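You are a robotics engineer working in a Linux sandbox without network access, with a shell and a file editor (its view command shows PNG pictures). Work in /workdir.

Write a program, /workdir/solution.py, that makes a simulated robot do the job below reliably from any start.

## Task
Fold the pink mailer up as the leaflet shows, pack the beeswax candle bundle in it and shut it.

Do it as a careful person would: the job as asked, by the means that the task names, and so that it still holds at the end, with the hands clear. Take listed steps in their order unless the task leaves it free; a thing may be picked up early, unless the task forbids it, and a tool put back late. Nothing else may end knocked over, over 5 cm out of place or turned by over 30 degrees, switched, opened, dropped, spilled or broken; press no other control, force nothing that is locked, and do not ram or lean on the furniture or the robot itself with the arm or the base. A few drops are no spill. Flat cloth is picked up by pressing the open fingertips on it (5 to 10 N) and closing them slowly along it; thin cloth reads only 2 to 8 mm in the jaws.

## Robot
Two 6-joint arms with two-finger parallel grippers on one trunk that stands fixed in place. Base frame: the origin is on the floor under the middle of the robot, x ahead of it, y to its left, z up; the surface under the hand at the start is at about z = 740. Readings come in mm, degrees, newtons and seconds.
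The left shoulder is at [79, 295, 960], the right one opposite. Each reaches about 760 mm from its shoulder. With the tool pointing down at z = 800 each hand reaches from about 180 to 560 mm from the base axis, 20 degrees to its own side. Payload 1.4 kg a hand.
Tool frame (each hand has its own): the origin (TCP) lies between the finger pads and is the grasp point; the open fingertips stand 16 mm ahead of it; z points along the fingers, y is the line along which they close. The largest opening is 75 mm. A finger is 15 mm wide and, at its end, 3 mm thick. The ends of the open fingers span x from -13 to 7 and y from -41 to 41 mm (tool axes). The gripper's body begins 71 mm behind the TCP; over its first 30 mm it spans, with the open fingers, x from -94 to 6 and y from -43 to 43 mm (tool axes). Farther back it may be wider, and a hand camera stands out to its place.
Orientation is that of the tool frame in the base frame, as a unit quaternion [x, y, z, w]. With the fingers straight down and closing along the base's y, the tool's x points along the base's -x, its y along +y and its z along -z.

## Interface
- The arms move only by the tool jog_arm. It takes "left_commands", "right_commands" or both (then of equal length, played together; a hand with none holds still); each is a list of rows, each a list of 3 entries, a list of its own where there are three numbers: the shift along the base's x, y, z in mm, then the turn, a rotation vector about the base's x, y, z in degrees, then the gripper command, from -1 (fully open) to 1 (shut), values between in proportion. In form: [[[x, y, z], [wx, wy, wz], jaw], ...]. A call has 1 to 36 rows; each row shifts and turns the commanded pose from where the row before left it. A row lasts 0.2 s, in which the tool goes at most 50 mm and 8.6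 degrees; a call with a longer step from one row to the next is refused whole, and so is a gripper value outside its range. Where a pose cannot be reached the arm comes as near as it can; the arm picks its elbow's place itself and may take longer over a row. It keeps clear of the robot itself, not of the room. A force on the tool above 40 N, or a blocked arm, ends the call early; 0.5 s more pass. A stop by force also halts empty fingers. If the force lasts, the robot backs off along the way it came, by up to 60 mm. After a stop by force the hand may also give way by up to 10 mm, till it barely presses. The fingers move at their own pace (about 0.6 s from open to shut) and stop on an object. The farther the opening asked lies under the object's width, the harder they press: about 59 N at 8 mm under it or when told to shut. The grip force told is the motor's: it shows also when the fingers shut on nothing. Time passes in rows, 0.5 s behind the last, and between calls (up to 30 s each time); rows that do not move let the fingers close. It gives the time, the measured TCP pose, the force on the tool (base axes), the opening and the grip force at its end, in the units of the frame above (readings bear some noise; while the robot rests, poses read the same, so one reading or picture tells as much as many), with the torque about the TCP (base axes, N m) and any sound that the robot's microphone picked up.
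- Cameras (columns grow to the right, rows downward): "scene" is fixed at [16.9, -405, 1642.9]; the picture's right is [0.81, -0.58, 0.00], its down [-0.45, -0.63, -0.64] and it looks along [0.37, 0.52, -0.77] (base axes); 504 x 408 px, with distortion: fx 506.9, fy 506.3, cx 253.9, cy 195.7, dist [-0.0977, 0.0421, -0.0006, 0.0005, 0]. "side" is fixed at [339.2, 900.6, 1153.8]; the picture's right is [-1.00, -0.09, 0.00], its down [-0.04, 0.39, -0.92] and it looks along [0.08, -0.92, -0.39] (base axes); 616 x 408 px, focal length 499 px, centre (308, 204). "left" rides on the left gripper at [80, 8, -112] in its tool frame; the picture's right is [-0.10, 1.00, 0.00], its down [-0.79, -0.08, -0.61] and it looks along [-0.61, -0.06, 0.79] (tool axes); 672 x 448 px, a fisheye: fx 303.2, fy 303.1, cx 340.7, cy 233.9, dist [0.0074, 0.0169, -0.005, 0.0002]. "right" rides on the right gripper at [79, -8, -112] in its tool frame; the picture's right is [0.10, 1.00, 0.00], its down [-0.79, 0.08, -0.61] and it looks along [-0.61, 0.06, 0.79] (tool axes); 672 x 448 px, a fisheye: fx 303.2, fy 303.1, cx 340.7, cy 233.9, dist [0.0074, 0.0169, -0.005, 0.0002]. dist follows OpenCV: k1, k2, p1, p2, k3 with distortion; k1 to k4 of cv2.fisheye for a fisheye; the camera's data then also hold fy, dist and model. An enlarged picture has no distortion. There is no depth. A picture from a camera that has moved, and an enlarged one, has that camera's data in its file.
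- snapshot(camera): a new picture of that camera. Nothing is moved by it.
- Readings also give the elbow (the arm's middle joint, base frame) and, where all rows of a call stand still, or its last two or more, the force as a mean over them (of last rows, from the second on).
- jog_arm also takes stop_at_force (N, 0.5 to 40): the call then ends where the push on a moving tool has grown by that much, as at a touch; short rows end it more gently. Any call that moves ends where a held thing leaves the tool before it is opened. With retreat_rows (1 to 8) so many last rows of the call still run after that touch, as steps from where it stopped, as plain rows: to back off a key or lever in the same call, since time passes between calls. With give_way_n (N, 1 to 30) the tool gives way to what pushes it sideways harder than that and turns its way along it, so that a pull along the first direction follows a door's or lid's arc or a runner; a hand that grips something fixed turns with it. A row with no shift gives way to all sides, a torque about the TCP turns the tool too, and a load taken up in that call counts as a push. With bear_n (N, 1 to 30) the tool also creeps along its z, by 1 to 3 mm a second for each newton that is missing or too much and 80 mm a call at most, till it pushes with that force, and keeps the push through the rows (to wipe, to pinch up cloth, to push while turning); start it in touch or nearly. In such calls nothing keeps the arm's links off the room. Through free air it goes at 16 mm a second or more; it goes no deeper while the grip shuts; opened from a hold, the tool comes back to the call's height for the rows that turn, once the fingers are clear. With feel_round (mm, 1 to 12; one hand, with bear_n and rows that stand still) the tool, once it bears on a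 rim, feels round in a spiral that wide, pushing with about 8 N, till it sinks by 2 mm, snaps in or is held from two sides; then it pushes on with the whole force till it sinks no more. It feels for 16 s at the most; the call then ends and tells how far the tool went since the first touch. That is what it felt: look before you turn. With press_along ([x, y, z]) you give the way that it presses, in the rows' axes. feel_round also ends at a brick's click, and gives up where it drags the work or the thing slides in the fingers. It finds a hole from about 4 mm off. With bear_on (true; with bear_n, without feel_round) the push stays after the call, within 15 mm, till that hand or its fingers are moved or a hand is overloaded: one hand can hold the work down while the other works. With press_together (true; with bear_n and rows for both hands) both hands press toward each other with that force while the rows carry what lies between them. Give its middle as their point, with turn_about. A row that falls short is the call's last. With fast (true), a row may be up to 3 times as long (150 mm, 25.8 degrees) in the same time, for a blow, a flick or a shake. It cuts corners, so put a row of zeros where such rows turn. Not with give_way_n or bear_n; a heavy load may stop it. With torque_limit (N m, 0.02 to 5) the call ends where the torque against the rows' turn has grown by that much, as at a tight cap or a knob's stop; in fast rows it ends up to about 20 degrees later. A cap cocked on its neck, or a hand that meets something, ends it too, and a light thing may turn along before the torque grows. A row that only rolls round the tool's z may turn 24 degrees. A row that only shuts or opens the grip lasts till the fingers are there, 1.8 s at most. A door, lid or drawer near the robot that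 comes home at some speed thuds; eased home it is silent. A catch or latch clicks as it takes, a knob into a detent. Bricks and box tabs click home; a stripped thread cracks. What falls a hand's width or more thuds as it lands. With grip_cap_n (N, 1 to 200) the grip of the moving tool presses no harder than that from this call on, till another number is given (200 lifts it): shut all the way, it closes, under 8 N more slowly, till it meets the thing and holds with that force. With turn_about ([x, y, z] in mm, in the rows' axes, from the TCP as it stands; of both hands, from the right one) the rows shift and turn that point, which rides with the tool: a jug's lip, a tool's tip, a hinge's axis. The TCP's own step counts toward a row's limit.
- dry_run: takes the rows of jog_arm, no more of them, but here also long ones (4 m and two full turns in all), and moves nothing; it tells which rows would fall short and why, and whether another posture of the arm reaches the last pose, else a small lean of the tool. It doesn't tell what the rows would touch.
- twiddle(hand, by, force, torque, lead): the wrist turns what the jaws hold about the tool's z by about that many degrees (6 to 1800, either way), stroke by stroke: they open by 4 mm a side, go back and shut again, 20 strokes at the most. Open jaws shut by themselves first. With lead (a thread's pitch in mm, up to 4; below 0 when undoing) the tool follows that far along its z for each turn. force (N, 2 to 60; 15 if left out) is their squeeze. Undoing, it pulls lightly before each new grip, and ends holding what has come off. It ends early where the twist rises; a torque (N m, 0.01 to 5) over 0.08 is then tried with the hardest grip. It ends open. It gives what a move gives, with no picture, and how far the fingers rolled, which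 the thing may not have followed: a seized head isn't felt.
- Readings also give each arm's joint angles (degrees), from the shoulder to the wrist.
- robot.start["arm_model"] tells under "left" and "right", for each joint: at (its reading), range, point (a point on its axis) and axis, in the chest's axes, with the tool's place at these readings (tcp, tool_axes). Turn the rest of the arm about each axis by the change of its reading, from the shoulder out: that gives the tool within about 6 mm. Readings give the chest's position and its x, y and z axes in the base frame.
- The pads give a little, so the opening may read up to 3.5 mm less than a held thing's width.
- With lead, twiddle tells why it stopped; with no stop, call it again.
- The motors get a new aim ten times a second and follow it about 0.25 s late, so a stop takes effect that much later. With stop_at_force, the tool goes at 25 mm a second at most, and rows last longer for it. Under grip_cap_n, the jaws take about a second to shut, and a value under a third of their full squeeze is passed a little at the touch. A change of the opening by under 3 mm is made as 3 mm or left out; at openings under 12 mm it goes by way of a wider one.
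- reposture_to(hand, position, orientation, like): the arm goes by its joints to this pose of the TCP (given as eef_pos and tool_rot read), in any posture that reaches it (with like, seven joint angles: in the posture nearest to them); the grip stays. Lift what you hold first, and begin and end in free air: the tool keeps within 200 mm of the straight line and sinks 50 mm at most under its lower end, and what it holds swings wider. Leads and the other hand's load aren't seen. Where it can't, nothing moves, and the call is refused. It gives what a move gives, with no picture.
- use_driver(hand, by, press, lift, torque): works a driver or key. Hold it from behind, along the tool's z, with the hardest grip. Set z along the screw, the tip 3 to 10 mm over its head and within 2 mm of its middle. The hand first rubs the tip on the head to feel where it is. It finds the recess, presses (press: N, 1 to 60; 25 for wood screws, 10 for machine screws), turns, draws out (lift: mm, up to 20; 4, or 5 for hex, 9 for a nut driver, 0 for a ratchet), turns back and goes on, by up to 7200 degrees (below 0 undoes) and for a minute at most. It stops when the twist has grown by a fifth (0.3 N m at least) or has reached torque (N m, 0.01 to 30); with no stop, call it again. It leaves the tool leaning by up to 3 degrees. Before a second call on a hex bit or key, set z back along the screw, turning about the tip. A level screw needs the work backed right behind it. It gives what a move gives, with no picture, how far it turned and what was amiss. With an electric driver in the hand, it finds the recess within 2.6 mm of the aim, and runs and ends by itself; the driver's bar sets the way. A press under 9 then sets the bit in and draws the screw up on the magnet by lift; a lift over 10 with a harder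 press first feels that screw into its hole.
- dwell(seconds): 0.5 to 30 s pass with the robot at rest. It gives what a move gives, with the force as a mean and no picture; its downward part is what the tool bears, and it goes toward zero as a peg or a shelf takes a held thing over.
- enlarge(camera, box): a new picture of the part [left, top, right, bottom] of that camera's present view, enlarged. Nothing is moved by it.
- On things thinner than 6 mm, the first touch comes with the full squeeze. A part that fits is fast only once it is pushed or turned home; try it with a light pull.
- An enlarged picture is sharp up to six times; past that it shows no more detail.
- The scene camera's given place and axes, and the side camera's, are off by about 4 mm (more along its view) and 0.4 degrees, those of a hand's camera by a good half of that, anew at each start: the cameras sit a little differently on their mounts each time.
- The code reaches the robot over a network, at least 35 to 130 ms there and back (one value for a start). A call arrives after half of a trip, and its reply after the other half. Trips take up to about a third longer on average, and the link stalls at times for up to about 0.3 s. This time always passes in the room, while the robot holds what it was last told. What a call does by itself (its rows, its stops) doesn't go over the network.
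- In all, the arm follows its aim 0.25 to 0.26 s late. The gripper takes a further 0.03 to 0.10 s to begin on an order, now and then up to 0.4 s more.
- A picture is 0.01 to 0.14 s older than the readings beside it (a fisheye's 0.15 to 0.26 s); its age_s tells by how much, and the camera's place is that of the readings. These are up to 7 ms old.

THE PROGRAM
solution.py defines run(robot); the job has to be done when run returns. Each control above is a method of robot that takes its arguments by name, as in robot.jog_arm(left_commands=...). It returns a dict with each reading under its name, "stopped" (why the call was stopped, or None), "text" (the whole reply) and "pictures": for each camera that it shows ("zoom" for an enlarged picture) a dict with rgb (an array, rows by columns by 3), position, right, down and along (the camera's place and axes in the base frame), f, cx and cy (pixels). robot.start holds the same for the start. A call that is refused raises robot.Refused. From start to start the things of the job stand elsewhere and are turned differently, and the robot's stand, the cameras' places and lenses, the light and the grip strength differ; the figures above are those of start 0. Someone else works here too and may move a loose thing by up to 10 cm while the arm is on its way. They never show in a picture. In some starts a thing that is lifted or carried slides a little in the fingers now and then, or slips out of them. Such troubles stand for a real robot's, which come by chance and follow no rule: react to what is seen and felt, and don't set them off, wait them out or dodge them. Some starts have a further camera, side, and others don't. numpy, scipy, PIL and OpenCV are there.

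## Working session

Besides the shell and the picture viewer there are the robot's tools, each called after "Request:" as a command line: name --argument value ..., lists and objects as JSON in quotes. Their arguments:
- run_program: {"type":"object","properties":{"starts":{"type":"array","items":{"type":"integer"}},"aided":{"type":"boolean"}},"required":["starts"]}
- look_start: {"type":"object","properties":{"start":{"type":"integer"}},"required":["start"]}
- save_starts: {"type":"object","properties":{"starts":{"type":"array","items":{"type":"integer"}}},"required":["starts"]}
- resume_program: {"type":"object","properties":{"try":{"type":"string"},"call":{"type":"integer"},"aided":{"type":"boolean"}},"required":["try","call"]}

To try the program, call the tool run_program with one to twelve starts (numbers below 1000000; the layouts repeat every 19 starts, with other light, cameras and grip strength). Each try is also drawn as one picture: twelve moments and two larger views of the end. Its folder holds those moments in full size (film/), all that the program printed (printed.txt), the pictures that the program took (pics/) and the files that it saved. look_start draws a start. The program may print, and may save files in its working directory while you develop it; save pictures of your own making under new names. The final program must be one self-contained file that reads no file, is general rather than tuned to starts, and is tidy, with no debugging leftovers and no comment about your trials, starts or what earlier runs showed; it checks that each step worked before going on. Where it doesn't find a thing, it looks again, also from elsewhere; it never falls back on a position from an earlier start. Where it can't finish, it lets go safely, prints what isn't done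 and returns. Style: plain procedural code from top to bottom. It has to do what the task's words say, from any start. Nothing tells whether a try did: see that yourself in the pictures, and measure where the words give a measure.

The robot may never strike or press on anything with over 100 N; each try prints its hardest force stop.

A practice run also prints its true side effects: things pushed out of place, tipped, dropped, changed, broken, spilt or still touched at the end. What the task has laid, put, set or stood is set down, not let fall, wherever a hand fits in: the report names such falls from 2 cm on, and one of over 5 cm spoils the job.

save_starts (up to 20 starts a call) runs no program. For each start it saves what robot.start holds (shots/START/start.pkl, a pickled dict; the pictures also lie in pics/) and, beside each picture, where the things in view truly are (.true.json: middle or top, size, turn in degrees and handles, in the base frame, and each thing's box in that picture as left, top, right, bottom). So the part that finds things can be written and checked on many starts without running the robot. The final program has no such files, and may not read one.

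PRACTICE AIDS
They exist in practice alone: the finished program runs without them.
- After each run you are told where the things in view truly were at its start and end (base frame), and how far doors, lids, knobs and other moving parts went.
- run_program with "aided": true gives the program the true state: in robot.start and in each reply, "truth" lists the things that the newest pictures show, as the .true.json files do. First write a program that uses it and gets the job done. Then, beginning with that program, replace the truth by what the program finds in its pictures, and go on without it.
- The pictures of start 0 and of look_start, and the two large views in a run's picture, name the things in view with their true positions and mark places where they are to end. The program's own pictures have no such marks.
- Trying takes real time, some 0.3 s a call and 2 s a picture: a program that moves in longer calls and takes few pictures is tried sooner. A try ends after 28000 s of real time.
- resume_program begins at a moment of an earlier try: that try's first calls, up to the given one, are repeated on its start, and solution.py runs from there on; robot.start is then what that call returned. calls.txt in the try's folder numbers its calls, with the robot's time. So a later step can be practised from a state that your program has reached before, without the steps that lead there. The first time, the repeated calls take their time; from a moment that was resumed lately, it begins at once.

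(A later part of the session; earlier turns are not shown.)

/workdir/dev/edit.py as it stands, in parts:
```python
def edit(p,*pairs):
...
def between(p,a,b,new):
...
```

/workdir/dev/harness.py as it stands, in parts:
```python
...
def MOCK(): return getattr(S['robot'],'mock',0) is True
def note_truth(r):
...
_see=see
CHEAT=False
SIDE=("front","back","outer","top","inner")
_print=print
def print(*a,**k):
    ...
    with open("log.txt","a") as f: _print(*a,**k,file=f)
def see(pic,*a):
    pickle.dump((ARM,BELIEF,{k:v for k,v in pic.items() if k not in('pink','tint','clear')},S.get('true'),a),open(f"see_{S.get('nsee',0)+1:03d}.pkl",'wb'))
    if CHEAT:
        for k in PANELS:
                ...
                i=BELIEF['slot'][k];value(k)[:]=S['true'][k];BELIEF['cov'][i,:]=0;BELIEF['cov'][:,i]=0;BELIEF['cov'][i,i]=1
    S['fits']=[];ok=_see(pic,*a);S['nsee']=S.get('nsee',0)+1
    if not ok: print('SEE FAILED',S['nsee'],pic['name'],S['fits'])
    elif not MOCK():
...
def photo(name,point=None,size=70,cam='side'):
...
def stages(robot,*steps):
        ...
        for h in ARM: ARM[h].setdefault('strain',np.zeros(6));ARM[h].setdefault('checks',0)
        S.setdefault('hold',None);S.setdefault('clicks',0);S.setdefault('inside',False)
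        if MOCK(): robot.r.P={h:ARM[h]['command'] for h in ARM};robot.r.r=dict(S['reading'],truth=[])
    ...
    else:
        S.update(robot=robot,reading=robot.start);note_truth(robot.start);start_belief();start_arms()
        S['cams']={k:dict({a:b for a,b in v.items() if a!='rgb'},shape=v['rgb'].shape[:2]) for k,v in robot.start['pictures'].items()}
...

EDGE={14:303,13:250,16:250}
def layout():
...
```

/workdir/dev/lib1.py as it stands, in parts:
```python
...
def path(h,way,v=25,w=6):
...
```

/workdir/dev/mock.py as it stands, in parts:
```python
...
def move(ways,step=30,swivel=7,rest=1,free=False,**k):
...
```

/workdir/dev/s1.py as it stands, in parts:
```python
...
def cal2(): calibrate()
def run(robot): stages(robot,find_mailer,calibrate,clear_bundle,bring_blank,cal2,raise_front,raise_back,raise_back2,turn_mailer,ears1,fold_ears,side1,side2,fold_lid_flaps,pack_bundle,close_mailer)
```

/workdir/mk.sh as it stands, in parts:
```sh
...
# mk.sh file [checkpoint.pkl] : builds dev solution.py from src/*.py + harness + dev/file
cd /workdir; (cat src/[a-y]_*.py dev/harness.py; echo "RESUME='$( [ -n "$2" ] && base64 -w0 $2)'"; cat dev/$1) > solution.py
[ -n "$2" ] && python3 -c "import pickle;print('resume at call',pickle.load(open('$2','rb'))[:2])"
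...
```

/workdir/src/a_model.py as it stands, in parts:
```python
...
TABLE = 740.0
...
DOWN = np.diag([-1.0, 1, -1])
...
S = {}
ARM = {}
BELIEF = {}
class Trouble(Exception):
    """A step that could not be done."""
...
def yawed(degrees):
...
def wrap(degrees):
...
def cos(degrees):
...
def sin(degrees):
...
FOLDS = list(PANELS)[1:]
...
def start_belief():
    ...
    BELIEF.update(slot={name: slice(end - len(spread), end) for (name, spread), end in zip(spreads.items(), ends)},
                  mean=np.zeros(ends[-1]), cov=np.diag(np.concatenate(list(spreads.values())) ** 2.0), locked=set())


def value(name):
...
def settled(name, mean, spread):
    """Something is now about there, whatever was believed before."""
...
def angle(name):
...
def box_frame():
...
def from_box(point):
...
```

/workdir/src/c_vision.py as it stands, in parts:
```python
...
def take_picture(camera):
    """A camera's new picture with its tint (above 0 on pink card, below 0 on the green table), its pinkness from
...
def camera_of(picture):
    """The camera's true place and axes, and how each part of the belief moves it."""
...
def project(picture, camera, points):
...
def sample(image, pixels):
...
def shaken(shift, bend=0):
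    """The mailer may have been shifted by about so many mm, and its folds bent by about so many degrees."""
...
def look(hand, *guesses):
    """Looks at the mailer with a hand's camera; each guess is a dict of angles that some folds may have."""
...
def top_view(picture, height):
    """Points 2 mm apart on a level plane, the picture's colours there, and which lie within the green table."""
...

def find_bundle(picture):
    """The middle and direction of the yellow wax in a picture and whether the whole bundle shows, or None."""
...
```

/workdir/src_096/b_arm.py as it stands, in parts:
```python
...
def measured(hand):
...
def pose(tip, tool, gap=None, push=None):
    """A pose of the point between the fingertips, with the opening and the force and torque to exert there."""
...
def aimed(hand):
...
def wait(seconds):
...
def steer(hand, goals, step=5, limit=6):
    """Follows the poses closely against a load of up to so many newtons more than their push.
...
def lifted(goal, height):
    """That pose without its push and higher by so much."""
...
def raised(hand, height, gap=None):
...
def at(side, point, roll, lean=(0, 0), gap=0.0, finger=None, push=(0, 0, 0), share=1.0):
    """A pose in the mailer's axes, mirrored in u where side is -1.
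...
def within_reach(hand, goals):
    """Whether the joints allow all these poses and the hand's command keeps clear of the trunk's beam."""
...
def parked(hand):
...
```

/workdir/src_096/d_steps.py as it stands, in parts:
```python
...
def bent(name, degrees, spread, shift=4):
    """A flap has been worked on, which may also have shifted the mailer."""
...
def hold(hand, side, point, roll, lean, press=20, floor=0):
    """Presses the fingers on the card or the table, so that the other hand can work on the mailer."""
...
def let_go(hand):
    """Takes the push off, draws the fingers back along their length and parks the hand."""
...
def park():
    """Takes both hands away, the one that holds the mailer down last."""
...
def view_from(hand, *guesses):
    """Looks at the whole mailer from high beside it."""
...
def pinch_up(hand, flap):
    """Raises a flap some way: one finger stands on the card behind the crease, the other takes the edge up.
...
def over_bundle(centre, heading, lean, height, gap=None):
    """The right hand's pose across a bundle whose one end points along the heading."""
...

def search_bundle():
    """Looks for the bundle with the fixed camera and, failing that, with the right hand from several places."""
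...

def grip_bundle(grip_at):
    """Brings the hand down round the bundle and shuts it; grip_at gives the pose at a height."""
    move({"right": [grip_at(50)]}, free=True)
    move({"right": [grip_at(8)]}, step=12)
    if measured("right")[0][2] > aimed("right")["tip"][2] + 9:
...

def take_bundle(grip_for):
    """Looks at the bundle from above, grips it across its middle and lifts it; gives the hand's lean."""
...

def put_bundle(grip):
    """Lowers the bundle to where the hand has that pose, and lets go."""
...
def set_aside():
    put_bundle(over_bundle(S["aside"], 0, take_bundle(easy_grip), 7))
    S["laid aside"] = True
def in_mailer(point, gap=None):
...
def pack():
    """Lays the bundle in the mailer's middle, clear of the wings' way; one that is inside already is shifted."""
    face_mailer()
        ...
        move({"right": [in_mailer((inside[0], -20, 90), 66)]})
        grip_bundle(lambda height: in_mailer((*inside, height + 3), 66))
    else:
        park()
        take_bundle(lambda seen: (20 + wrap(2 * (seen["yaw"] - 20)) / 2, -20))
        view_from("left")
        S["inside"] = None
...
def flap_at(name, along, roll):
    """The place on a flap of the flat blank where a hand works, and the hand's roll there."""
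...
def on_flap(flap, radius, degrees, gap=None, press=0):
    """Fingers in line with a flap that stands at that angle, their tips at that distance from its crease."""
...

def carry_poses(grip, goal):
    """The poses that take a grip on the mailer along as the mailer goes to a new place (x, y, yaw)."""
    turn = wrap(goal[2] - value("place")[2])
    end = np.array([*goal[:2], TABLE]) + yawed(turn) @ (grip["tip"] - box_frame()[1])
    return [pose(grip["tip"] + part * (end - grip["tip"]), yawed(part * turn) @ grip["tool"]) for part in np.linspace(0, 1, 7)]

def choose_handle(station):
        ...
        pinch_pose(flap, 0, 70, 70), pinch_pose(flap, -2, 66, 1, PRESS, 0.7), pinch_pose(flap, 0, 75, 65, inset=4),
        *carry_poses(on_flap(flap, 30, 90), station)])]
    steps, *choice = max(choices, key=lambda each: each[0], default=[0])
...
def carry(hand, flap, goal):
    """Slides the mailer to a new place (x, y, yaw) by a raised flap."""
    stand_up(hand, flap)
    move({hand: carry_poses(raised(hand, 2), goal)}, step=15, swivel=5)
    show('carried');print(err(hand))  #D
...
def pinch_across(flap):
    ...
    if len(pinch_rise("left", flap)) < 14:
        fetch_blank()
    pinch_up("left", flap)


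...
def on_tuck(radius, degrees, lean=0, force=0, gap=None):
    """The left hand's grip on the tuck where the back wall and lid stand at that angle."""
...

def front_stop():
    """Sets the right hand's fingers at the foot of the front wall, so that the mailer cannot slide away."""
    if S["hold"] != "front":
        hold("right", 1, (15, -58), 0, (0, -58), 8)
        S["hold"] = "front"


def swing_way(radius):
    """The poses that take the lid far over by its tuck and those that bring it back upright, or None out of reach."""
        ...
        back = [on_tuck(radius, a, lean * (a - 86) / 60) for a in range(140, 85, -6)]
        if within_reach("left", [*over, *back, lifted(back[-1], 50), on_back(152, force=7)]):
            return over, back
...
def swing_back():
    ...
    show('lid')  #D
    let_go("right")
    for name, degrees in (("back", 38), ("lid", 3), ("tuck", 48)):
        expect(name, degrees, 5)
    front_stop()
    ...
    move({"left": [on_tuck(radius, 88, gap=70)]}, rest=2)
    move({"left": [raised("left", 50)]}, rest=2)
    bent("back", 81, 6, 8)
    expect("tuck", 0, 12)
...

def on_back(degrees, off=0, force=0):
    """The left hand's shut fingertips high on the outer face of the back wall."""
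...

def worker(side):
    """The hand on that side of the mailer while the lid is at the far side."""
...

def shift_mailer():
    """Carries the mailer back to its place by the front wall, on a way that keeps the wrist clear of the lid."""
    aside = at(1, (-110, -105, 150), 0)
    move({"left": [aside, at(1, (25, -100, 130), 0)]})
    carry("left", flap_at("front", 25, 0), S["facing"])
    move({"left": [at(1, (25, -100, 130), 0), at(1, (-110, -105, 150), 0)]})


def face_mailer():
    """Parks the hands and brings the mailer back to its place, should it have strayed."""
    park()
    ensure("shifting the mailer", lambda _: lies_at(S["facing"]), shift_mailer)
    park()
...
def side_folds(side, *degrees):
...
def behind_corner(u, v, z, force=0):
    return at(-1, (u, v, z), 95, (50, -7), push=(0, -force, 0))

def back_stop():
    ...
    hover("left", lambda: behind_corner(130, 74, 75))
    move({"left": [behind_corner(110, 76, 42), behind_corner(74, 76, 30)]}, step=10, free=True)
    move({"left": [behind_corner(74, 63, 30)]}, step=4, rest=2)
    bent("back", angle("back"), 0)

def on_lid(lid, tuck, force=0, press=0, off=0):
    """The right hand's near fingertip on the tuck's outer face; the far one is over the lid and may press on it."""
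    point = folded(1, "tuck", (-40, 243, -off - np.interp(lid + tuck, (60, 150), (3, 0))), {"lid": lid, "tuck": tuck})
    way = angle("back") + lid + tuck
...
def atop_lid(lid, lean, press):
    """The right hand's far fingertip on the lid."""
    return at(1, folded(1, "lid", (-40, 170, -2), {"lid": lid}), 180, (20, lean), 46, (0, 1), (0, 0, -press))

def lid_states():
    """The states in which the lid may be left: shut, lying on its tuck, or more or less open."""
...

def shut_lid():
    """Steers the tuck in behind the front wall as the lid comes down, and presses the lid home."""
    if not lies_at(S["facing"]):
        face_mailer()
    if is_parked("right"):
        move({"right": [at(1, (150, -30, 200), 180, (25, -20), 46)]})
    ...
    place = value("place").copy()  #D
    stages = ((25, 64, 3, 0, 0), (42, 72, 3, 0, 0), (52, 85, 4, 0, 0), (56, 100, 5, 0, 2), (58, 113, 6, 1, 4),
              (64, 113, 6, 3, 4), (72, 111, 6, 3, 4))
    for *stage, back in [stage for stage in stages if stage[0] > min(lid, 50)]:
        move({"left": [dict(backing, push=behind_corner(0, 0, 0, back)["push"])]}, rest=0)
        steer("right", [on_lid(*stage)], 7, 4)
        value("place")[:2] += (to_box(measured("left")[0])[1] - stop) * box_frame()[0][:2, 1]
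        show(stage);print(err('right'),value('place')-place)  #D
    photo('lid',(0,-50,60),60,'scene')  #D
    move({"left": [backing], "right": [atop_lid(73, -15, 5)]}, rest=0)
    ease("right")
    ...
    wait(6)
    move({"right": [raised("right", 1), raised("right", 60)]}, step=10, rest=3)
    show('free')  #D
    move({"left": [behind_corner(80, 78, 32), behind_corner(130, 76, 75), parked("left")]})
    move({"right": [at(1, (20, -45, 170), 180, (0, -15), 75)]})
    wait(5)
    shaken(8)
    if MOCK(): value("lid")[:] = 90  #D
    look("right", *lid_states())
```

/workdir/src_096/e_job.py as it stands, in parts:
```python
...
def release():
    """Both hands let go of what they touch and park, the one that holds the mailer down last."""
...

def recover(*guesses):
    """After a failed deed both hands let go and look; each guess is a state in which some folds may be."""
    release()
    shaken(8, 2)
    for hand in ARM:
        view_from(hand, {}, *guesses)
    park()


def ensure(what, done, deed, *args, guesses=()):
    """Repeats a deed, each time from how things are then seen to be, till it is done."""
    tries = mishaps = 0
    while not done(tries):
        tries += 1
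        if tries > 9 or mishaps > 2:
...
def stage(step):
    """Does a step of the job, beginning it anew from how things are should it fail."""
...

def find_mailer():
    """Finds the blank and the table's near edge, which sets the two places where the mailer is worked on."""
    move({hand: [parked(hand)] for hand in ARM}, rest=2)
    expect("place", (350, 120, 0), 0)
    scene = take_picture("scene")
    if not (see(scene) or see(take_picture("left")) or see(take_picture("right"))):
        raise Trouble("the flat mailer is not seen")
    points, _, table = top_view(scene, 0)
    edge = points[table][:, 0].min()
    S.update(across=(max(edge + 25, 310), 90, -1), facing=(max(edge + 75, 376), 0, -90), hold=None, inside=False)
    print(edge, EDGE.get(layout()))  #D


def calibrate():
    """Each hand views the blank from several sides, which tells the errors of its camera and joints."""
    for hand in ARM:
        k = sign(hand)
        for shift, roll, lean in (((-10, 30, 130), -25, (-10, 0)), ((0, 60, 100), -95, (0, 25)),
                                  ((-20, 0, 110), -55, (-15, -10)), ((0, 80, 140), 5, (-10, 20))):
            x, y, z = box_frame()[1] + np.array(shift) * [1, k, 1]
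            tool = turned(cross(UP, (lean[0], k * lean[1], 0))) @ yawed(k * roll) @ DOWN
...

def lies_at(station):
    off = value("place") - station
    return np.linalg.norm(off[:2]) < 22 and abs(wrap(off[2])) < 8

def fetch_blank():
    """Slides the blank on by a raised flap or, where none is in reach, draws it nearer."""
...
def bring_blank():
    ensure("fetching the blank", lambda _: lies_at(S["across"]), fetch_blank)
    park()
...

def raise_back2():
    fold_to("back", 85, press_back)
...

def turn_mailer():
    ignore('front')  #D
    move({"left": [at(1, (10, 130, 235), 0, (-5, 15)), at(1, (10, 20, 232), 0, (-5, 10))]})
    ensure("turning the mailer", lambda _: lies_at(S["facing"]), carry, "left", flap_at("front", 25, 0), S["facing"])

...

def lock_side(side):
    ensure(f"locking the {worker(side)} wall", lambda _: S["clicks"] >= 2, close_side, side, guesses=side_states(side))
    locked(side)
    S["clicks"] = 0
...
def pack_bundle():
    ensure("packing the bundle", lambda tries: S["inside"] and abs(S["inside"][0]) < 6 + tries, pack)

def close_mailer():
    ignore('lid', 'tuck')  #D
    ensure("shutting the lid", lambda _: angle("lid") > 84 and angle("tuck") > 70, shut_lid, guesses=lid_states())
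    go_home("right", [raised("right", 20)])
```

View /tmp/a.png

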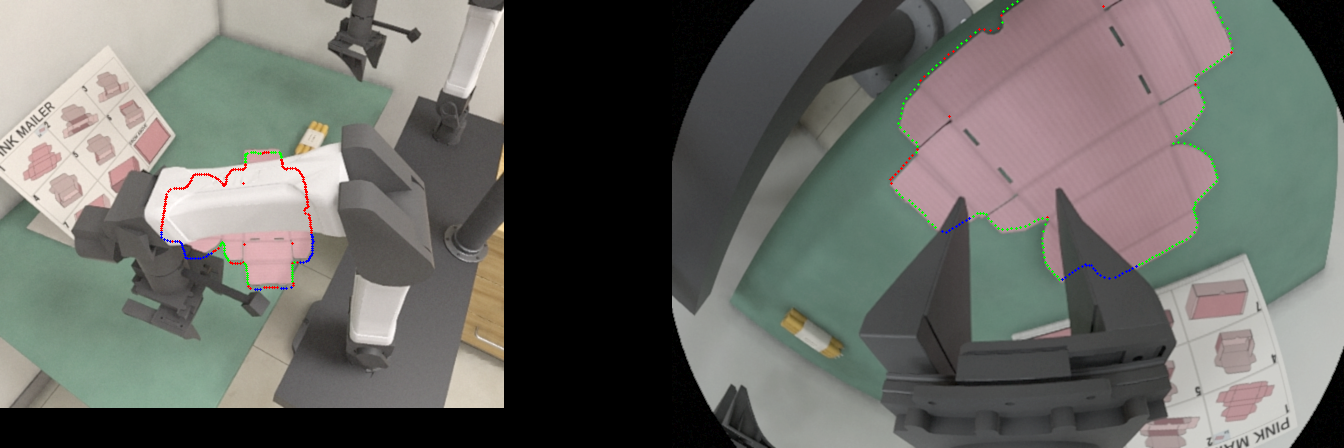

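```bash
cd /workdir; python3 - <<'E'
import sys;sys.path.insert(0,'dev')
from edit import *
D='src/d_steps.py';J='src/e_job.py'
edit('src/a_model.py',
('''                  mean=np.zeros(ends[-1]), cov=np.diag(np.concatenate(list(spreads.values())) ** 2.0), locked=set())''',
'''                  mean=np.zeros(ends[-1]), cov=np.diag(np.concatenate(list(spreads.values())) ** 2.0),
                  locked={name for name in FOLDS if name.endswith(("outer", "top", "inner"))})'''))
edit('src/c_vision.py',
('''def find_bundle(picture):''','''def outline_size(picture):
    """The width and length of the pink patch at the mailer's place, measured at the height of its walls."""
    grid = np.mgrid[-190:190:2.0, -130:130:2.0, 52:53][..., 0].transpose(1, 2, 0)
    pink = (sample(picture["pink"], project(picture, camera_of(picture), from_box(grid))) > 0.5).astype("u1")
    blobs = cv2.connectedComponents(cv2.morphologyEx(pink, cv2.MORPH_CLOSE, np.ones((7, 7))))[1]
    patch = blobs == np.bincount(blobs.ravel(), pink.ravel()).argmax()
    return 2 * np.sort(cv2.minAreaRect(cv2.findNonZero(patch.astype("u1")))[1])


def find_bundle(picture):'''))
# bundle
between(D,'def search_bundle():','def grip_bundle(','''def packing_grip(bundle):
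    """The heading and lean in which the right hand can take a bundle into the mailer."""
    return 20 + wrap(2 * (bundle["yaw"] - 20)) / 2, -20


def way_to_bundle(bundle, grip):
    """The poses in which the right hand views a bundle, stands over it and grips it."""
    heading, lean = grip(bundle)
    back = (lean - 10) * np.array([cos(heading), sin(heading)])
    return [over_bundle(bundle["centre"] + part * back, heading, lean, height, 75) for part, height in ((1, 85), (0, 50), (0, 8))]


def search_bundle():
    """Looks for the bundle with the fixed camera and, till it shows whole, with the right hand from several places."""
    bundle = find_bundle(take_picture("scene"))
    for y, heading in ((-340, 0), (-200, -30), (-200, 30), (-60, 30)):
        if not (bundle and bundle["whole"]):
            move({"right": [pose((300, y, 930), yawed(heading) @ DOWN, 75)]}, rest=2, free=True)
            bundle = find_bundle(take_picture("right")) or bundle
    if not bundle:
        raise Trouble("the bundle is not seen")
    return bundle


''')
between(D,'def take_bundle(grip_for):','def put_bundle(','''def take_bundle(wanted):
    """Looks at the bundle from above, grips it across its middle and lifts it; gives the kind of grip and its lean."""
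    bundle = search_bundle()
    for _ in range(4):
        grip = wanted if within_reach("right", way_to_bundle(bundle, wanted)) else easy_grip
        move({"right": way_to_bundle(bundle, grip)[:1]}, rest=2, free=True)
        last, bundle = bundle, find_bundle(take_picture("right")) or search_bundle()
        print('bundle', bundle['centre'], round(bundle['yaw']), bundle['whole'], S['true']['bundle'], grip.__name__, last['centre'])  #D
        if bundle["whole"] and np.linalg.norm(bundle["centre"] - last["centre"]) < 20:
            break
    grip_bundle(*way_to_bundle(bundle, grip)[1:])
    return grip, grip(bundle)[1]


''')
edit(D,
('''def grip_bundle(grip_at):
    """Brings the hand down round the bundle and shuts it; grip_at gives the pose at a height."""
    move({"right": [grip_at(50)]}, free=True)
    move({"right": [grip_at(8)]}, step=12)''','''def grip_bundle(above, grip):
    """Brings the hand down round the bundle, shuts it and lifts it."""
    move({"right": [above]}, free=True)
    move({"right": [grip]}, step=12)'''),
('''    put_bundle(over_bundle(S["aside"], 0, take_bundle(easy_grip), 7))''','''    put_bundle(over_bundle(S["aside"], 0, take_bundle(easy_grip)[1], 7))'''),
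('''        grip_bundle(lambda height: in_mailer((*inside, height + 3), 66))''','''        grip_bundle(in_mailer((*inside, 53), 66), in_mailer((*inside, 11), 66))'''),
('''        take_bundle(lambda seen: (20 + wrap(2 * (seen["yaw"] - 20)) / 2, -20))
''','''        grip, lean = take_bundle(packing_grip)
        if grip is not packing_grip:
            put_bundle(over_bundle(S["aside"], 0, lean, 7))
            return
'''),
('''    """Lays the bundle in the mailer's middle, clear of the wings' way; one that is inside already is shifted."""''',
'''    """Lays the bundle in the mailer's middle, clear of the wings' way.

    One that is inside already is shifted, and one that lies awkwardly is first laid aside anew.
    """'''),
# carry
('''def carry_poses(grip, goal):
    """The poses that take a grip on the mailer along as the mailer goes to a new place (x, y, yaw)."""
    turn = wrap(goal[2] - value("place")[2])
    end = np.array([*goal[:2], TABLE]) + yawed(turn) @ (grip["tip"] - box_frame()[1])
''','''def carry_poses(grip, flap, goal):
    """The poses that take a grip on a flap along as the mailer goes to a new place (x, y, yaw).

    They allow for the way that the flap pushes the mailer as it is let go.
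    """
    turn = wrap(goal[2] - value("place")[2])
    end = np.array([*goal[:2], TABLE]) + yawed(turn) @ (grip["tip"] - from_box((*-10 * flap["out"], 0)))
'''),
('*carry_poses(on_flap(flap, 30, 90), station)','*carry_poses(on_flap(flap, 30, 90), flap, station)'),
('carry_poses(raised(hand, 2), goal)','carry_poses(raised(hand, 2), flap, goal)'),
('''        fetch_blank()
    pinch_up("left", flap)''','''        fetch_blank()
        park()
    pinch_up("left", flap)'''),
# swing
('''def front_stop():
    """Sets the right hand's fingers at the foot of the front wall, so that the mailer cannot slide away."""
    if S["hold"] != "front":
        hold("right", 1, (15, -58), 0, (0, -58), 8)
        S["hold"] = "front"


''',''),
('''        if within_reach("left", [*over, *back, lifted(back[-1], 50), on_back(152, force=7)]):''','''        if within_reach("left", [*over, *back]):'''),
('''        fetch_blank()
    hold("right", 1, (25, 28)''','''        fetch_blank()
        park()
    hold("right", 1, (25, 28)'''),
('''    front_stop()
    way = swing_way''','''    hold("right", 1, (15, -58), 0, (0, -58), 8)
    way = swing_way'''),
('''    let_go("right")
    S["hold"] = None
    move({"left": way[0][14:]}''','''    let_go("right")
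    move({"left": way[0][14:]}'''),
('''    move({"left": [raised("left", 50)]}, rest=2)
    bent("back", 81, 6, 8)''','''    move({"left": [on_tuck(radius + 20, 88, -4), on_tuck(radius + 45, 84, -12)]}, rest=2)
    bent("back", 81, 6, 8)'''),
)
between(D,'def on_back(','def worker(','')
between(D,'def shift_mailer():','def face_mailer():','''def shift_mailer():
    """Carries the mailer back to its place by the front wall, on a way that keeps the wrist clear of the lid."""
    side = -1 if value("place")[1] > -15 else 1
    way = [at(side, (110, -105, 150), 180), at(side, (35, -90, 120), 180)]
    move({worker(side): way})
    carry(worker(side), flap_at("front", 35 * side, 90 + 90 * side), S["facing"])
    move({worker(side): [at(side, (35, -90, 120), 180), at(side, (110, -105, 150), 180)]})


''')
edit(D,
('''ensure("shifting the mailer", lambda _: lies_at(S["facing"]), shift_mailer)''','''ensure("shifting the mailer", lambda tries: lies_at(S["facing"], tries), shift_mailer)'''),
('''    return at(-1, (u, v, z), 95, (50, -7), push=(0, -force, 0))''','''    return at(-1, (u, v, z), 105, (50, -2), push=(0, -force, 0))'''),
('''    move({"left": [behind_corner(110, 76, 42), behind_corner(74, 76, 30)]}, step=10, free=True)
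    move({"left": [behind_corner(74, 63, 30)]}, step=4, rest=2)
    bent("back", angle("back"), 0)''','''    move({"left": [behind_corner(110, 76, 40), behind_corner(74, 76, 26)]}, step=10, free=True)
    move({"left": [behind_corner(74, 62, 26)]}, step=4, rest=2)
    shaken(4)'''),
('"tuck", (-40, 243,','"tuck", (-56, 243,'),('"lid", (-40, 170, -2)','"lid", (-56, 170, -2)'),
('''    if not lies_at(S["facing"]):
        face_mailer()
    if is_parked''','''    if angle("lid") < 25 and not lies_at(S["facing"]):
        face_mailer()
    if is_parked'''),
('''    stages = ((25, 64, 3, 0, 0), (42, 72, 3, 0, 0), (52, 85, 4, 0, 0), (56, 100, 5, 0, 2), (58, 113, 6, 1, 4),
              (64, 113, 6, 3, 4), (72, 111, 6, 3, 4))
    for *stage, back in [stage for stage in stages if stage[0] > min(lid, 50)]:
''','''    ajar = np.clip(lid - 4, 52, 60)
    for *stage, back in ((np.clip(lid + 14, 25, 78), 64, 3, 0, 0), (np.clip(lid + 8, 40, 70), 74, 3, 0, 0),
                         (ajar - 2, 87, 4, 0, 1), (ajar, 100, 4.5, 0, 2), (ajar + 2, 112, 5, 1, 4), (63, 113, 5, 3, 4),
                         (72, 111, 5, 3, 4)):
        if SABOTAGE() and stage[1] > 90: break  #D
'''),
('''        steer("right", [on_lid(*stage)], 7, 4)''','''        steer("right", [on_lid(*stage)], 7 if stage[1] < 80 else 3.5, 5)'''),
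('''    photo('lid',(0,-50,60),60,'scene')  #D
''','''    S['sab']=0  #D
'''),
('''    wait(6)
    move({"right": [raised("right", 1), raised("right", 60)]}, step=10, rest=3)''','''    wait(6)
    pressed_home = measured("right")[0][2] < aimed("right")["tip"][2] + 10
    move({"right": [raised("right", 1), raised("right", 60)]}, step=10, rest=3)'''),
('''behind_corner(80, 78, 32), behind_corner(130''','''behind_corner(80, 78, 28), behind_corner(130'''),
('''    move({"right": [at(1, (20, -45, 170), 180, (0, -15), 75)]})
    wait(5)
    shaken(8)
    if MOCK(): value("lid")[:] = 90  #D
    look("right", *lid_states())''','''    S["shut"] = stays_shut() and pressed_home
    if not S["shut"]:
        shaken(8)
        look("right", *lid_states())'''),
('''def shut_lid():''','''def stays_shut():
    """Whether, left alone for a while, the mailer shows from above with nothing standing up or out."""
    move({"right": [at(1, (0, -20, 180), 180, (5, -5), 75)]})
    wait(6)
    if MOCK(): return True  #D
    width, length = outline_size(take_picture("right"))
    print('outline', width, length)  #D
    return 98 < width < 124 and 178 < length < 210


def shut_lid():'''))
between(J,'def recover(','def ensure(','''def recover(*guesses):
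    """After a failed deed both hands let go and look; each guess is a state in which some folds may be."""
    release()
    shaken(8, 2)
    for hand in ARM:
        try:
            view_from(hand, {}, *guesses)
        except Trouble as trouble:
            print(trouble)
            shaken(30, 6)
    release()


''')
between(J,'def find_mailer():','def calibrate():','''def find_mailer():
    """Finds the blank and the table's near edge, which sets the two places where the mailer is worked on."""
    move({hand: [parked(hand)] for hand in ARM}, rest=2)
    settled("place", (350, 120, 0), (300, 300, 100))
    scene = take_picture("scene")
    found = see(scene, shifts=[0])
    for hand, y, heading in (("left", 300, -30), ("right", -200, 30), ("left", 120, -30), ("left", 200, 20)):
        if not found:
            move({hand: [pose((300, y, 930), yawed(heading) @ DOWN, 75)]}, rest=2)
            found = see(take_picture(hand), shifts=[0])
            park()
    points, _, table = top_view(scene, 0)
    if not (found and table.any()):
        raise Trouble("the flat mailer is not seen on the table")
    edge = points[table][:, 0].min()
    S.update(across=(max(edge + 25, 310), 100, -1), facing=(max(edge + 75, 376), 0, -90))
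    print(edge, EDGE.get(layout()))  #D


''')
between(J,'def raise_back2():','def turn_mailer():','')
edit(J,
('''def lies_at(station):
    off = value("place") - station
    return np.linalg.norm(off[:2]) < 22 and abs(wrap(off[2])) < 8''','''def lies_at(station, tries=0):
    """Whether the mailer lies at a place; after several tries to bring it there, a little less will do."""
    off, slack = value("place") - station, max(tries - 1, 0)
    return np.linalg.norm(off[:2]) < 22 + 3 * slack and abs(wrap(off[2])) < 8 + slack'''),
('lambda _: lies_at(S["across"])','lambda tries: lies_at(S["across"], tries - 2)'),
('lambda _: lies_at(S["facing"]), carry','lambda tries: lies_at(S["facing"], tries), carry'),
('''def lock_side(side):
''','''def lock_side(side):
    BELIEF["locked"] -= set(side_folds(side, 0, 0, 0))
'''),
('''lambda _: angle("lid") > 84 and angle("tuck") > 70, shut_lid''','''lambda _: S["shut"], shut_lid'''),
('''    ensure("packing the bundle", lambda tries: S["inside"] and abs(S["inside"][0]) < 6 + tries, pack)''',
'''    ensure("packing the bundle", lambda tries: S["inside"] and abs(S["inside"][0]) < 6 + tries and S["inside"][1] > -18, pack)'''))
edit('dev/harness.py',
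("S.update(robot=robot,reading=robot.start);note_truth(robot.start)","S.update(robot=robot,reading=robot.start,hold=None,inside=False,shut=False);note_truth(robot.start);S['sab']=layout() in SAB"),
("S.setdefault('inside',False)","S.setdefault('inside',False);S.setdefault('shut',False)"),
("CHEAT=False","CHEAT=False\nSAB=()\ndef SABOTAGE(): return S.get('sab') and not MOCK()"),
("def see(pic,*a):","def see(pic,*a,**k):"),("ok=_see(pic,*a)","ok=_see(pic,*a,**k)"))
edit('dev/s1.py',('raise_back2,',''))
E
grep -n "def between" -A6 dev/edit.py; sed -n 83,96p dev/mock.py; ./mk.sh s1.py | cut -c1-420
```

```text
7:def between(p,a,b,new):
8-    p='/workdir/'+p;s=open(p).read();i=s.index(a);j=s.index(b,i+1) if b else len(s);open(p,'w').write(s[:i]+new+s[j:])
def see(p,guesses=({},),shifts=0):
    for k,v in (guesses[0] if guesses[0] or len(guesses)==1 else guesses[1]).items(): so.expect(k,v,0)
    if so.doubt('place')[0]>200: b=so.S['true']['box'];so.value('place')[:]=b[0],b[1],b[3]
    so.BELIEF['cov']=np.eye(len(so.BELIEF['cov']))*.3;so.S['votes']=(99,0);return True
so.find_bundle=lambda p:dict(centre=so.from_box((0,7,0))[:2],yaw=so.value('place')[2],whole=True) if abs(so.to_box(so.aimed('right')['tip'])[0])<30 and so.S['stage']=='pack_bundle' else dict(centre=np.array(so.S['true']['bundle'][:2]) if so.S['stage']=='clear_bundle' else np.array(so.S['aside']),yaw=so.S['true']['bundle'][3] if so.S['stage']=='clear_bundle' else 0,whole=True)
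so.top_view=lambda p,h:(np.array([[so.EDGE.get(so.layout(),100),0]]),0,np.array([True]))
so.settle=lambda p,q:(0,np.zeros(1),0);so.see=see;so.take_picture=lambda c:dict(name=c);so.see_fingertips=lambda p:None
if __name__=='__main__':
    m=Mock(int(sys.argv[1]));b=io.StringIO()
    try:
        with contextlib.redirect_stdout(b): so.run(m)
        print('mock ok',round(m.r['clock']))
    except SystemExit: pass
    except Exception as e:
mock ok 798
raise_back: l joint 7 J4[ 10 -91 100]; hands 43 [321 170 923][335 128 742]
ears1: l left front ear 0 tip[-120 -76  13]@[-141 -64  21]; l leaf2 18 [-124  65  14]; l left back ear 0 tip[-124  65  14]@[-129  59  26]
fold_ears: r front 0 tip[ 86 -70 38]@[ 92 -68 50]; r right wing 0 tip[111 82 93]@[116 74 105]
side1: r right front ear 0 tip[ 83 -12 11]@[97 -6 27]; r right back ear 5 tip[ 86 -12  9]@[97 1 41]; r right wing 0 tip[ 96 -10 50]@[125 41 137]; hands 33 [368 33 742][362 -95 749]
side2: l lid 5 tip[-95 -14  9]@[-58 47 103]; l tuck 5 tip[-33 -8  3]@[-62 45 206]; l left front ear 0 tip[-83 -12 11]@[-97 -6 27]; l left back ear 4 tip[-86 -12  9]@[-97 -0 34]; l left wing 3 tip[-96 -10 50]@[-125  48 140]; r tuck 5 tip[33 -8 4]@[ 57 44 203]; hands 32 [364 83 747][368 -33 742]
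fold_lid_flaps: l front 4 tip[-22 -12  2]@[-79 -59 54]; l lid 1 tip[-58 42 100]@[-86 50 114]; l left wing 0 tip[-113  58 100]@[-120  53 111]; r lid 0 tip[ 55 110 140]@[ 83 51 156]; r tuck 0 tip[ 55 46 181]@[ 58 49 196]; r right wing 0 tip[113 49 100]@[117 40 112]; hands 35 [364 22 742][469 -55 895]
pack_bundle: l front 4 tip[-22 -12  2]@[-79 -59 55]; r front 4 tip[ 0 7 11]@[ 24 -50 54]
close_mailer: l left wing 7 tip[-74 62 26]@[-91 56 52]; l back 0 tip[-74 66 26]@[-91 56 51]; l left outer 0 tip[-74 62 26]@[-96 55 42]; l left top 1 tip[-74 62 26]@[-94 52 55]; l left back ear 0 tip[-74 62 26]@[-92 56 39]; l left inner 1 tip[-74 62 26]@[-88 53 47]; r front 6 tip[-54 -24 64]@[-47 -55 59]; hands 28 [438 74 766][343 55 799]
```

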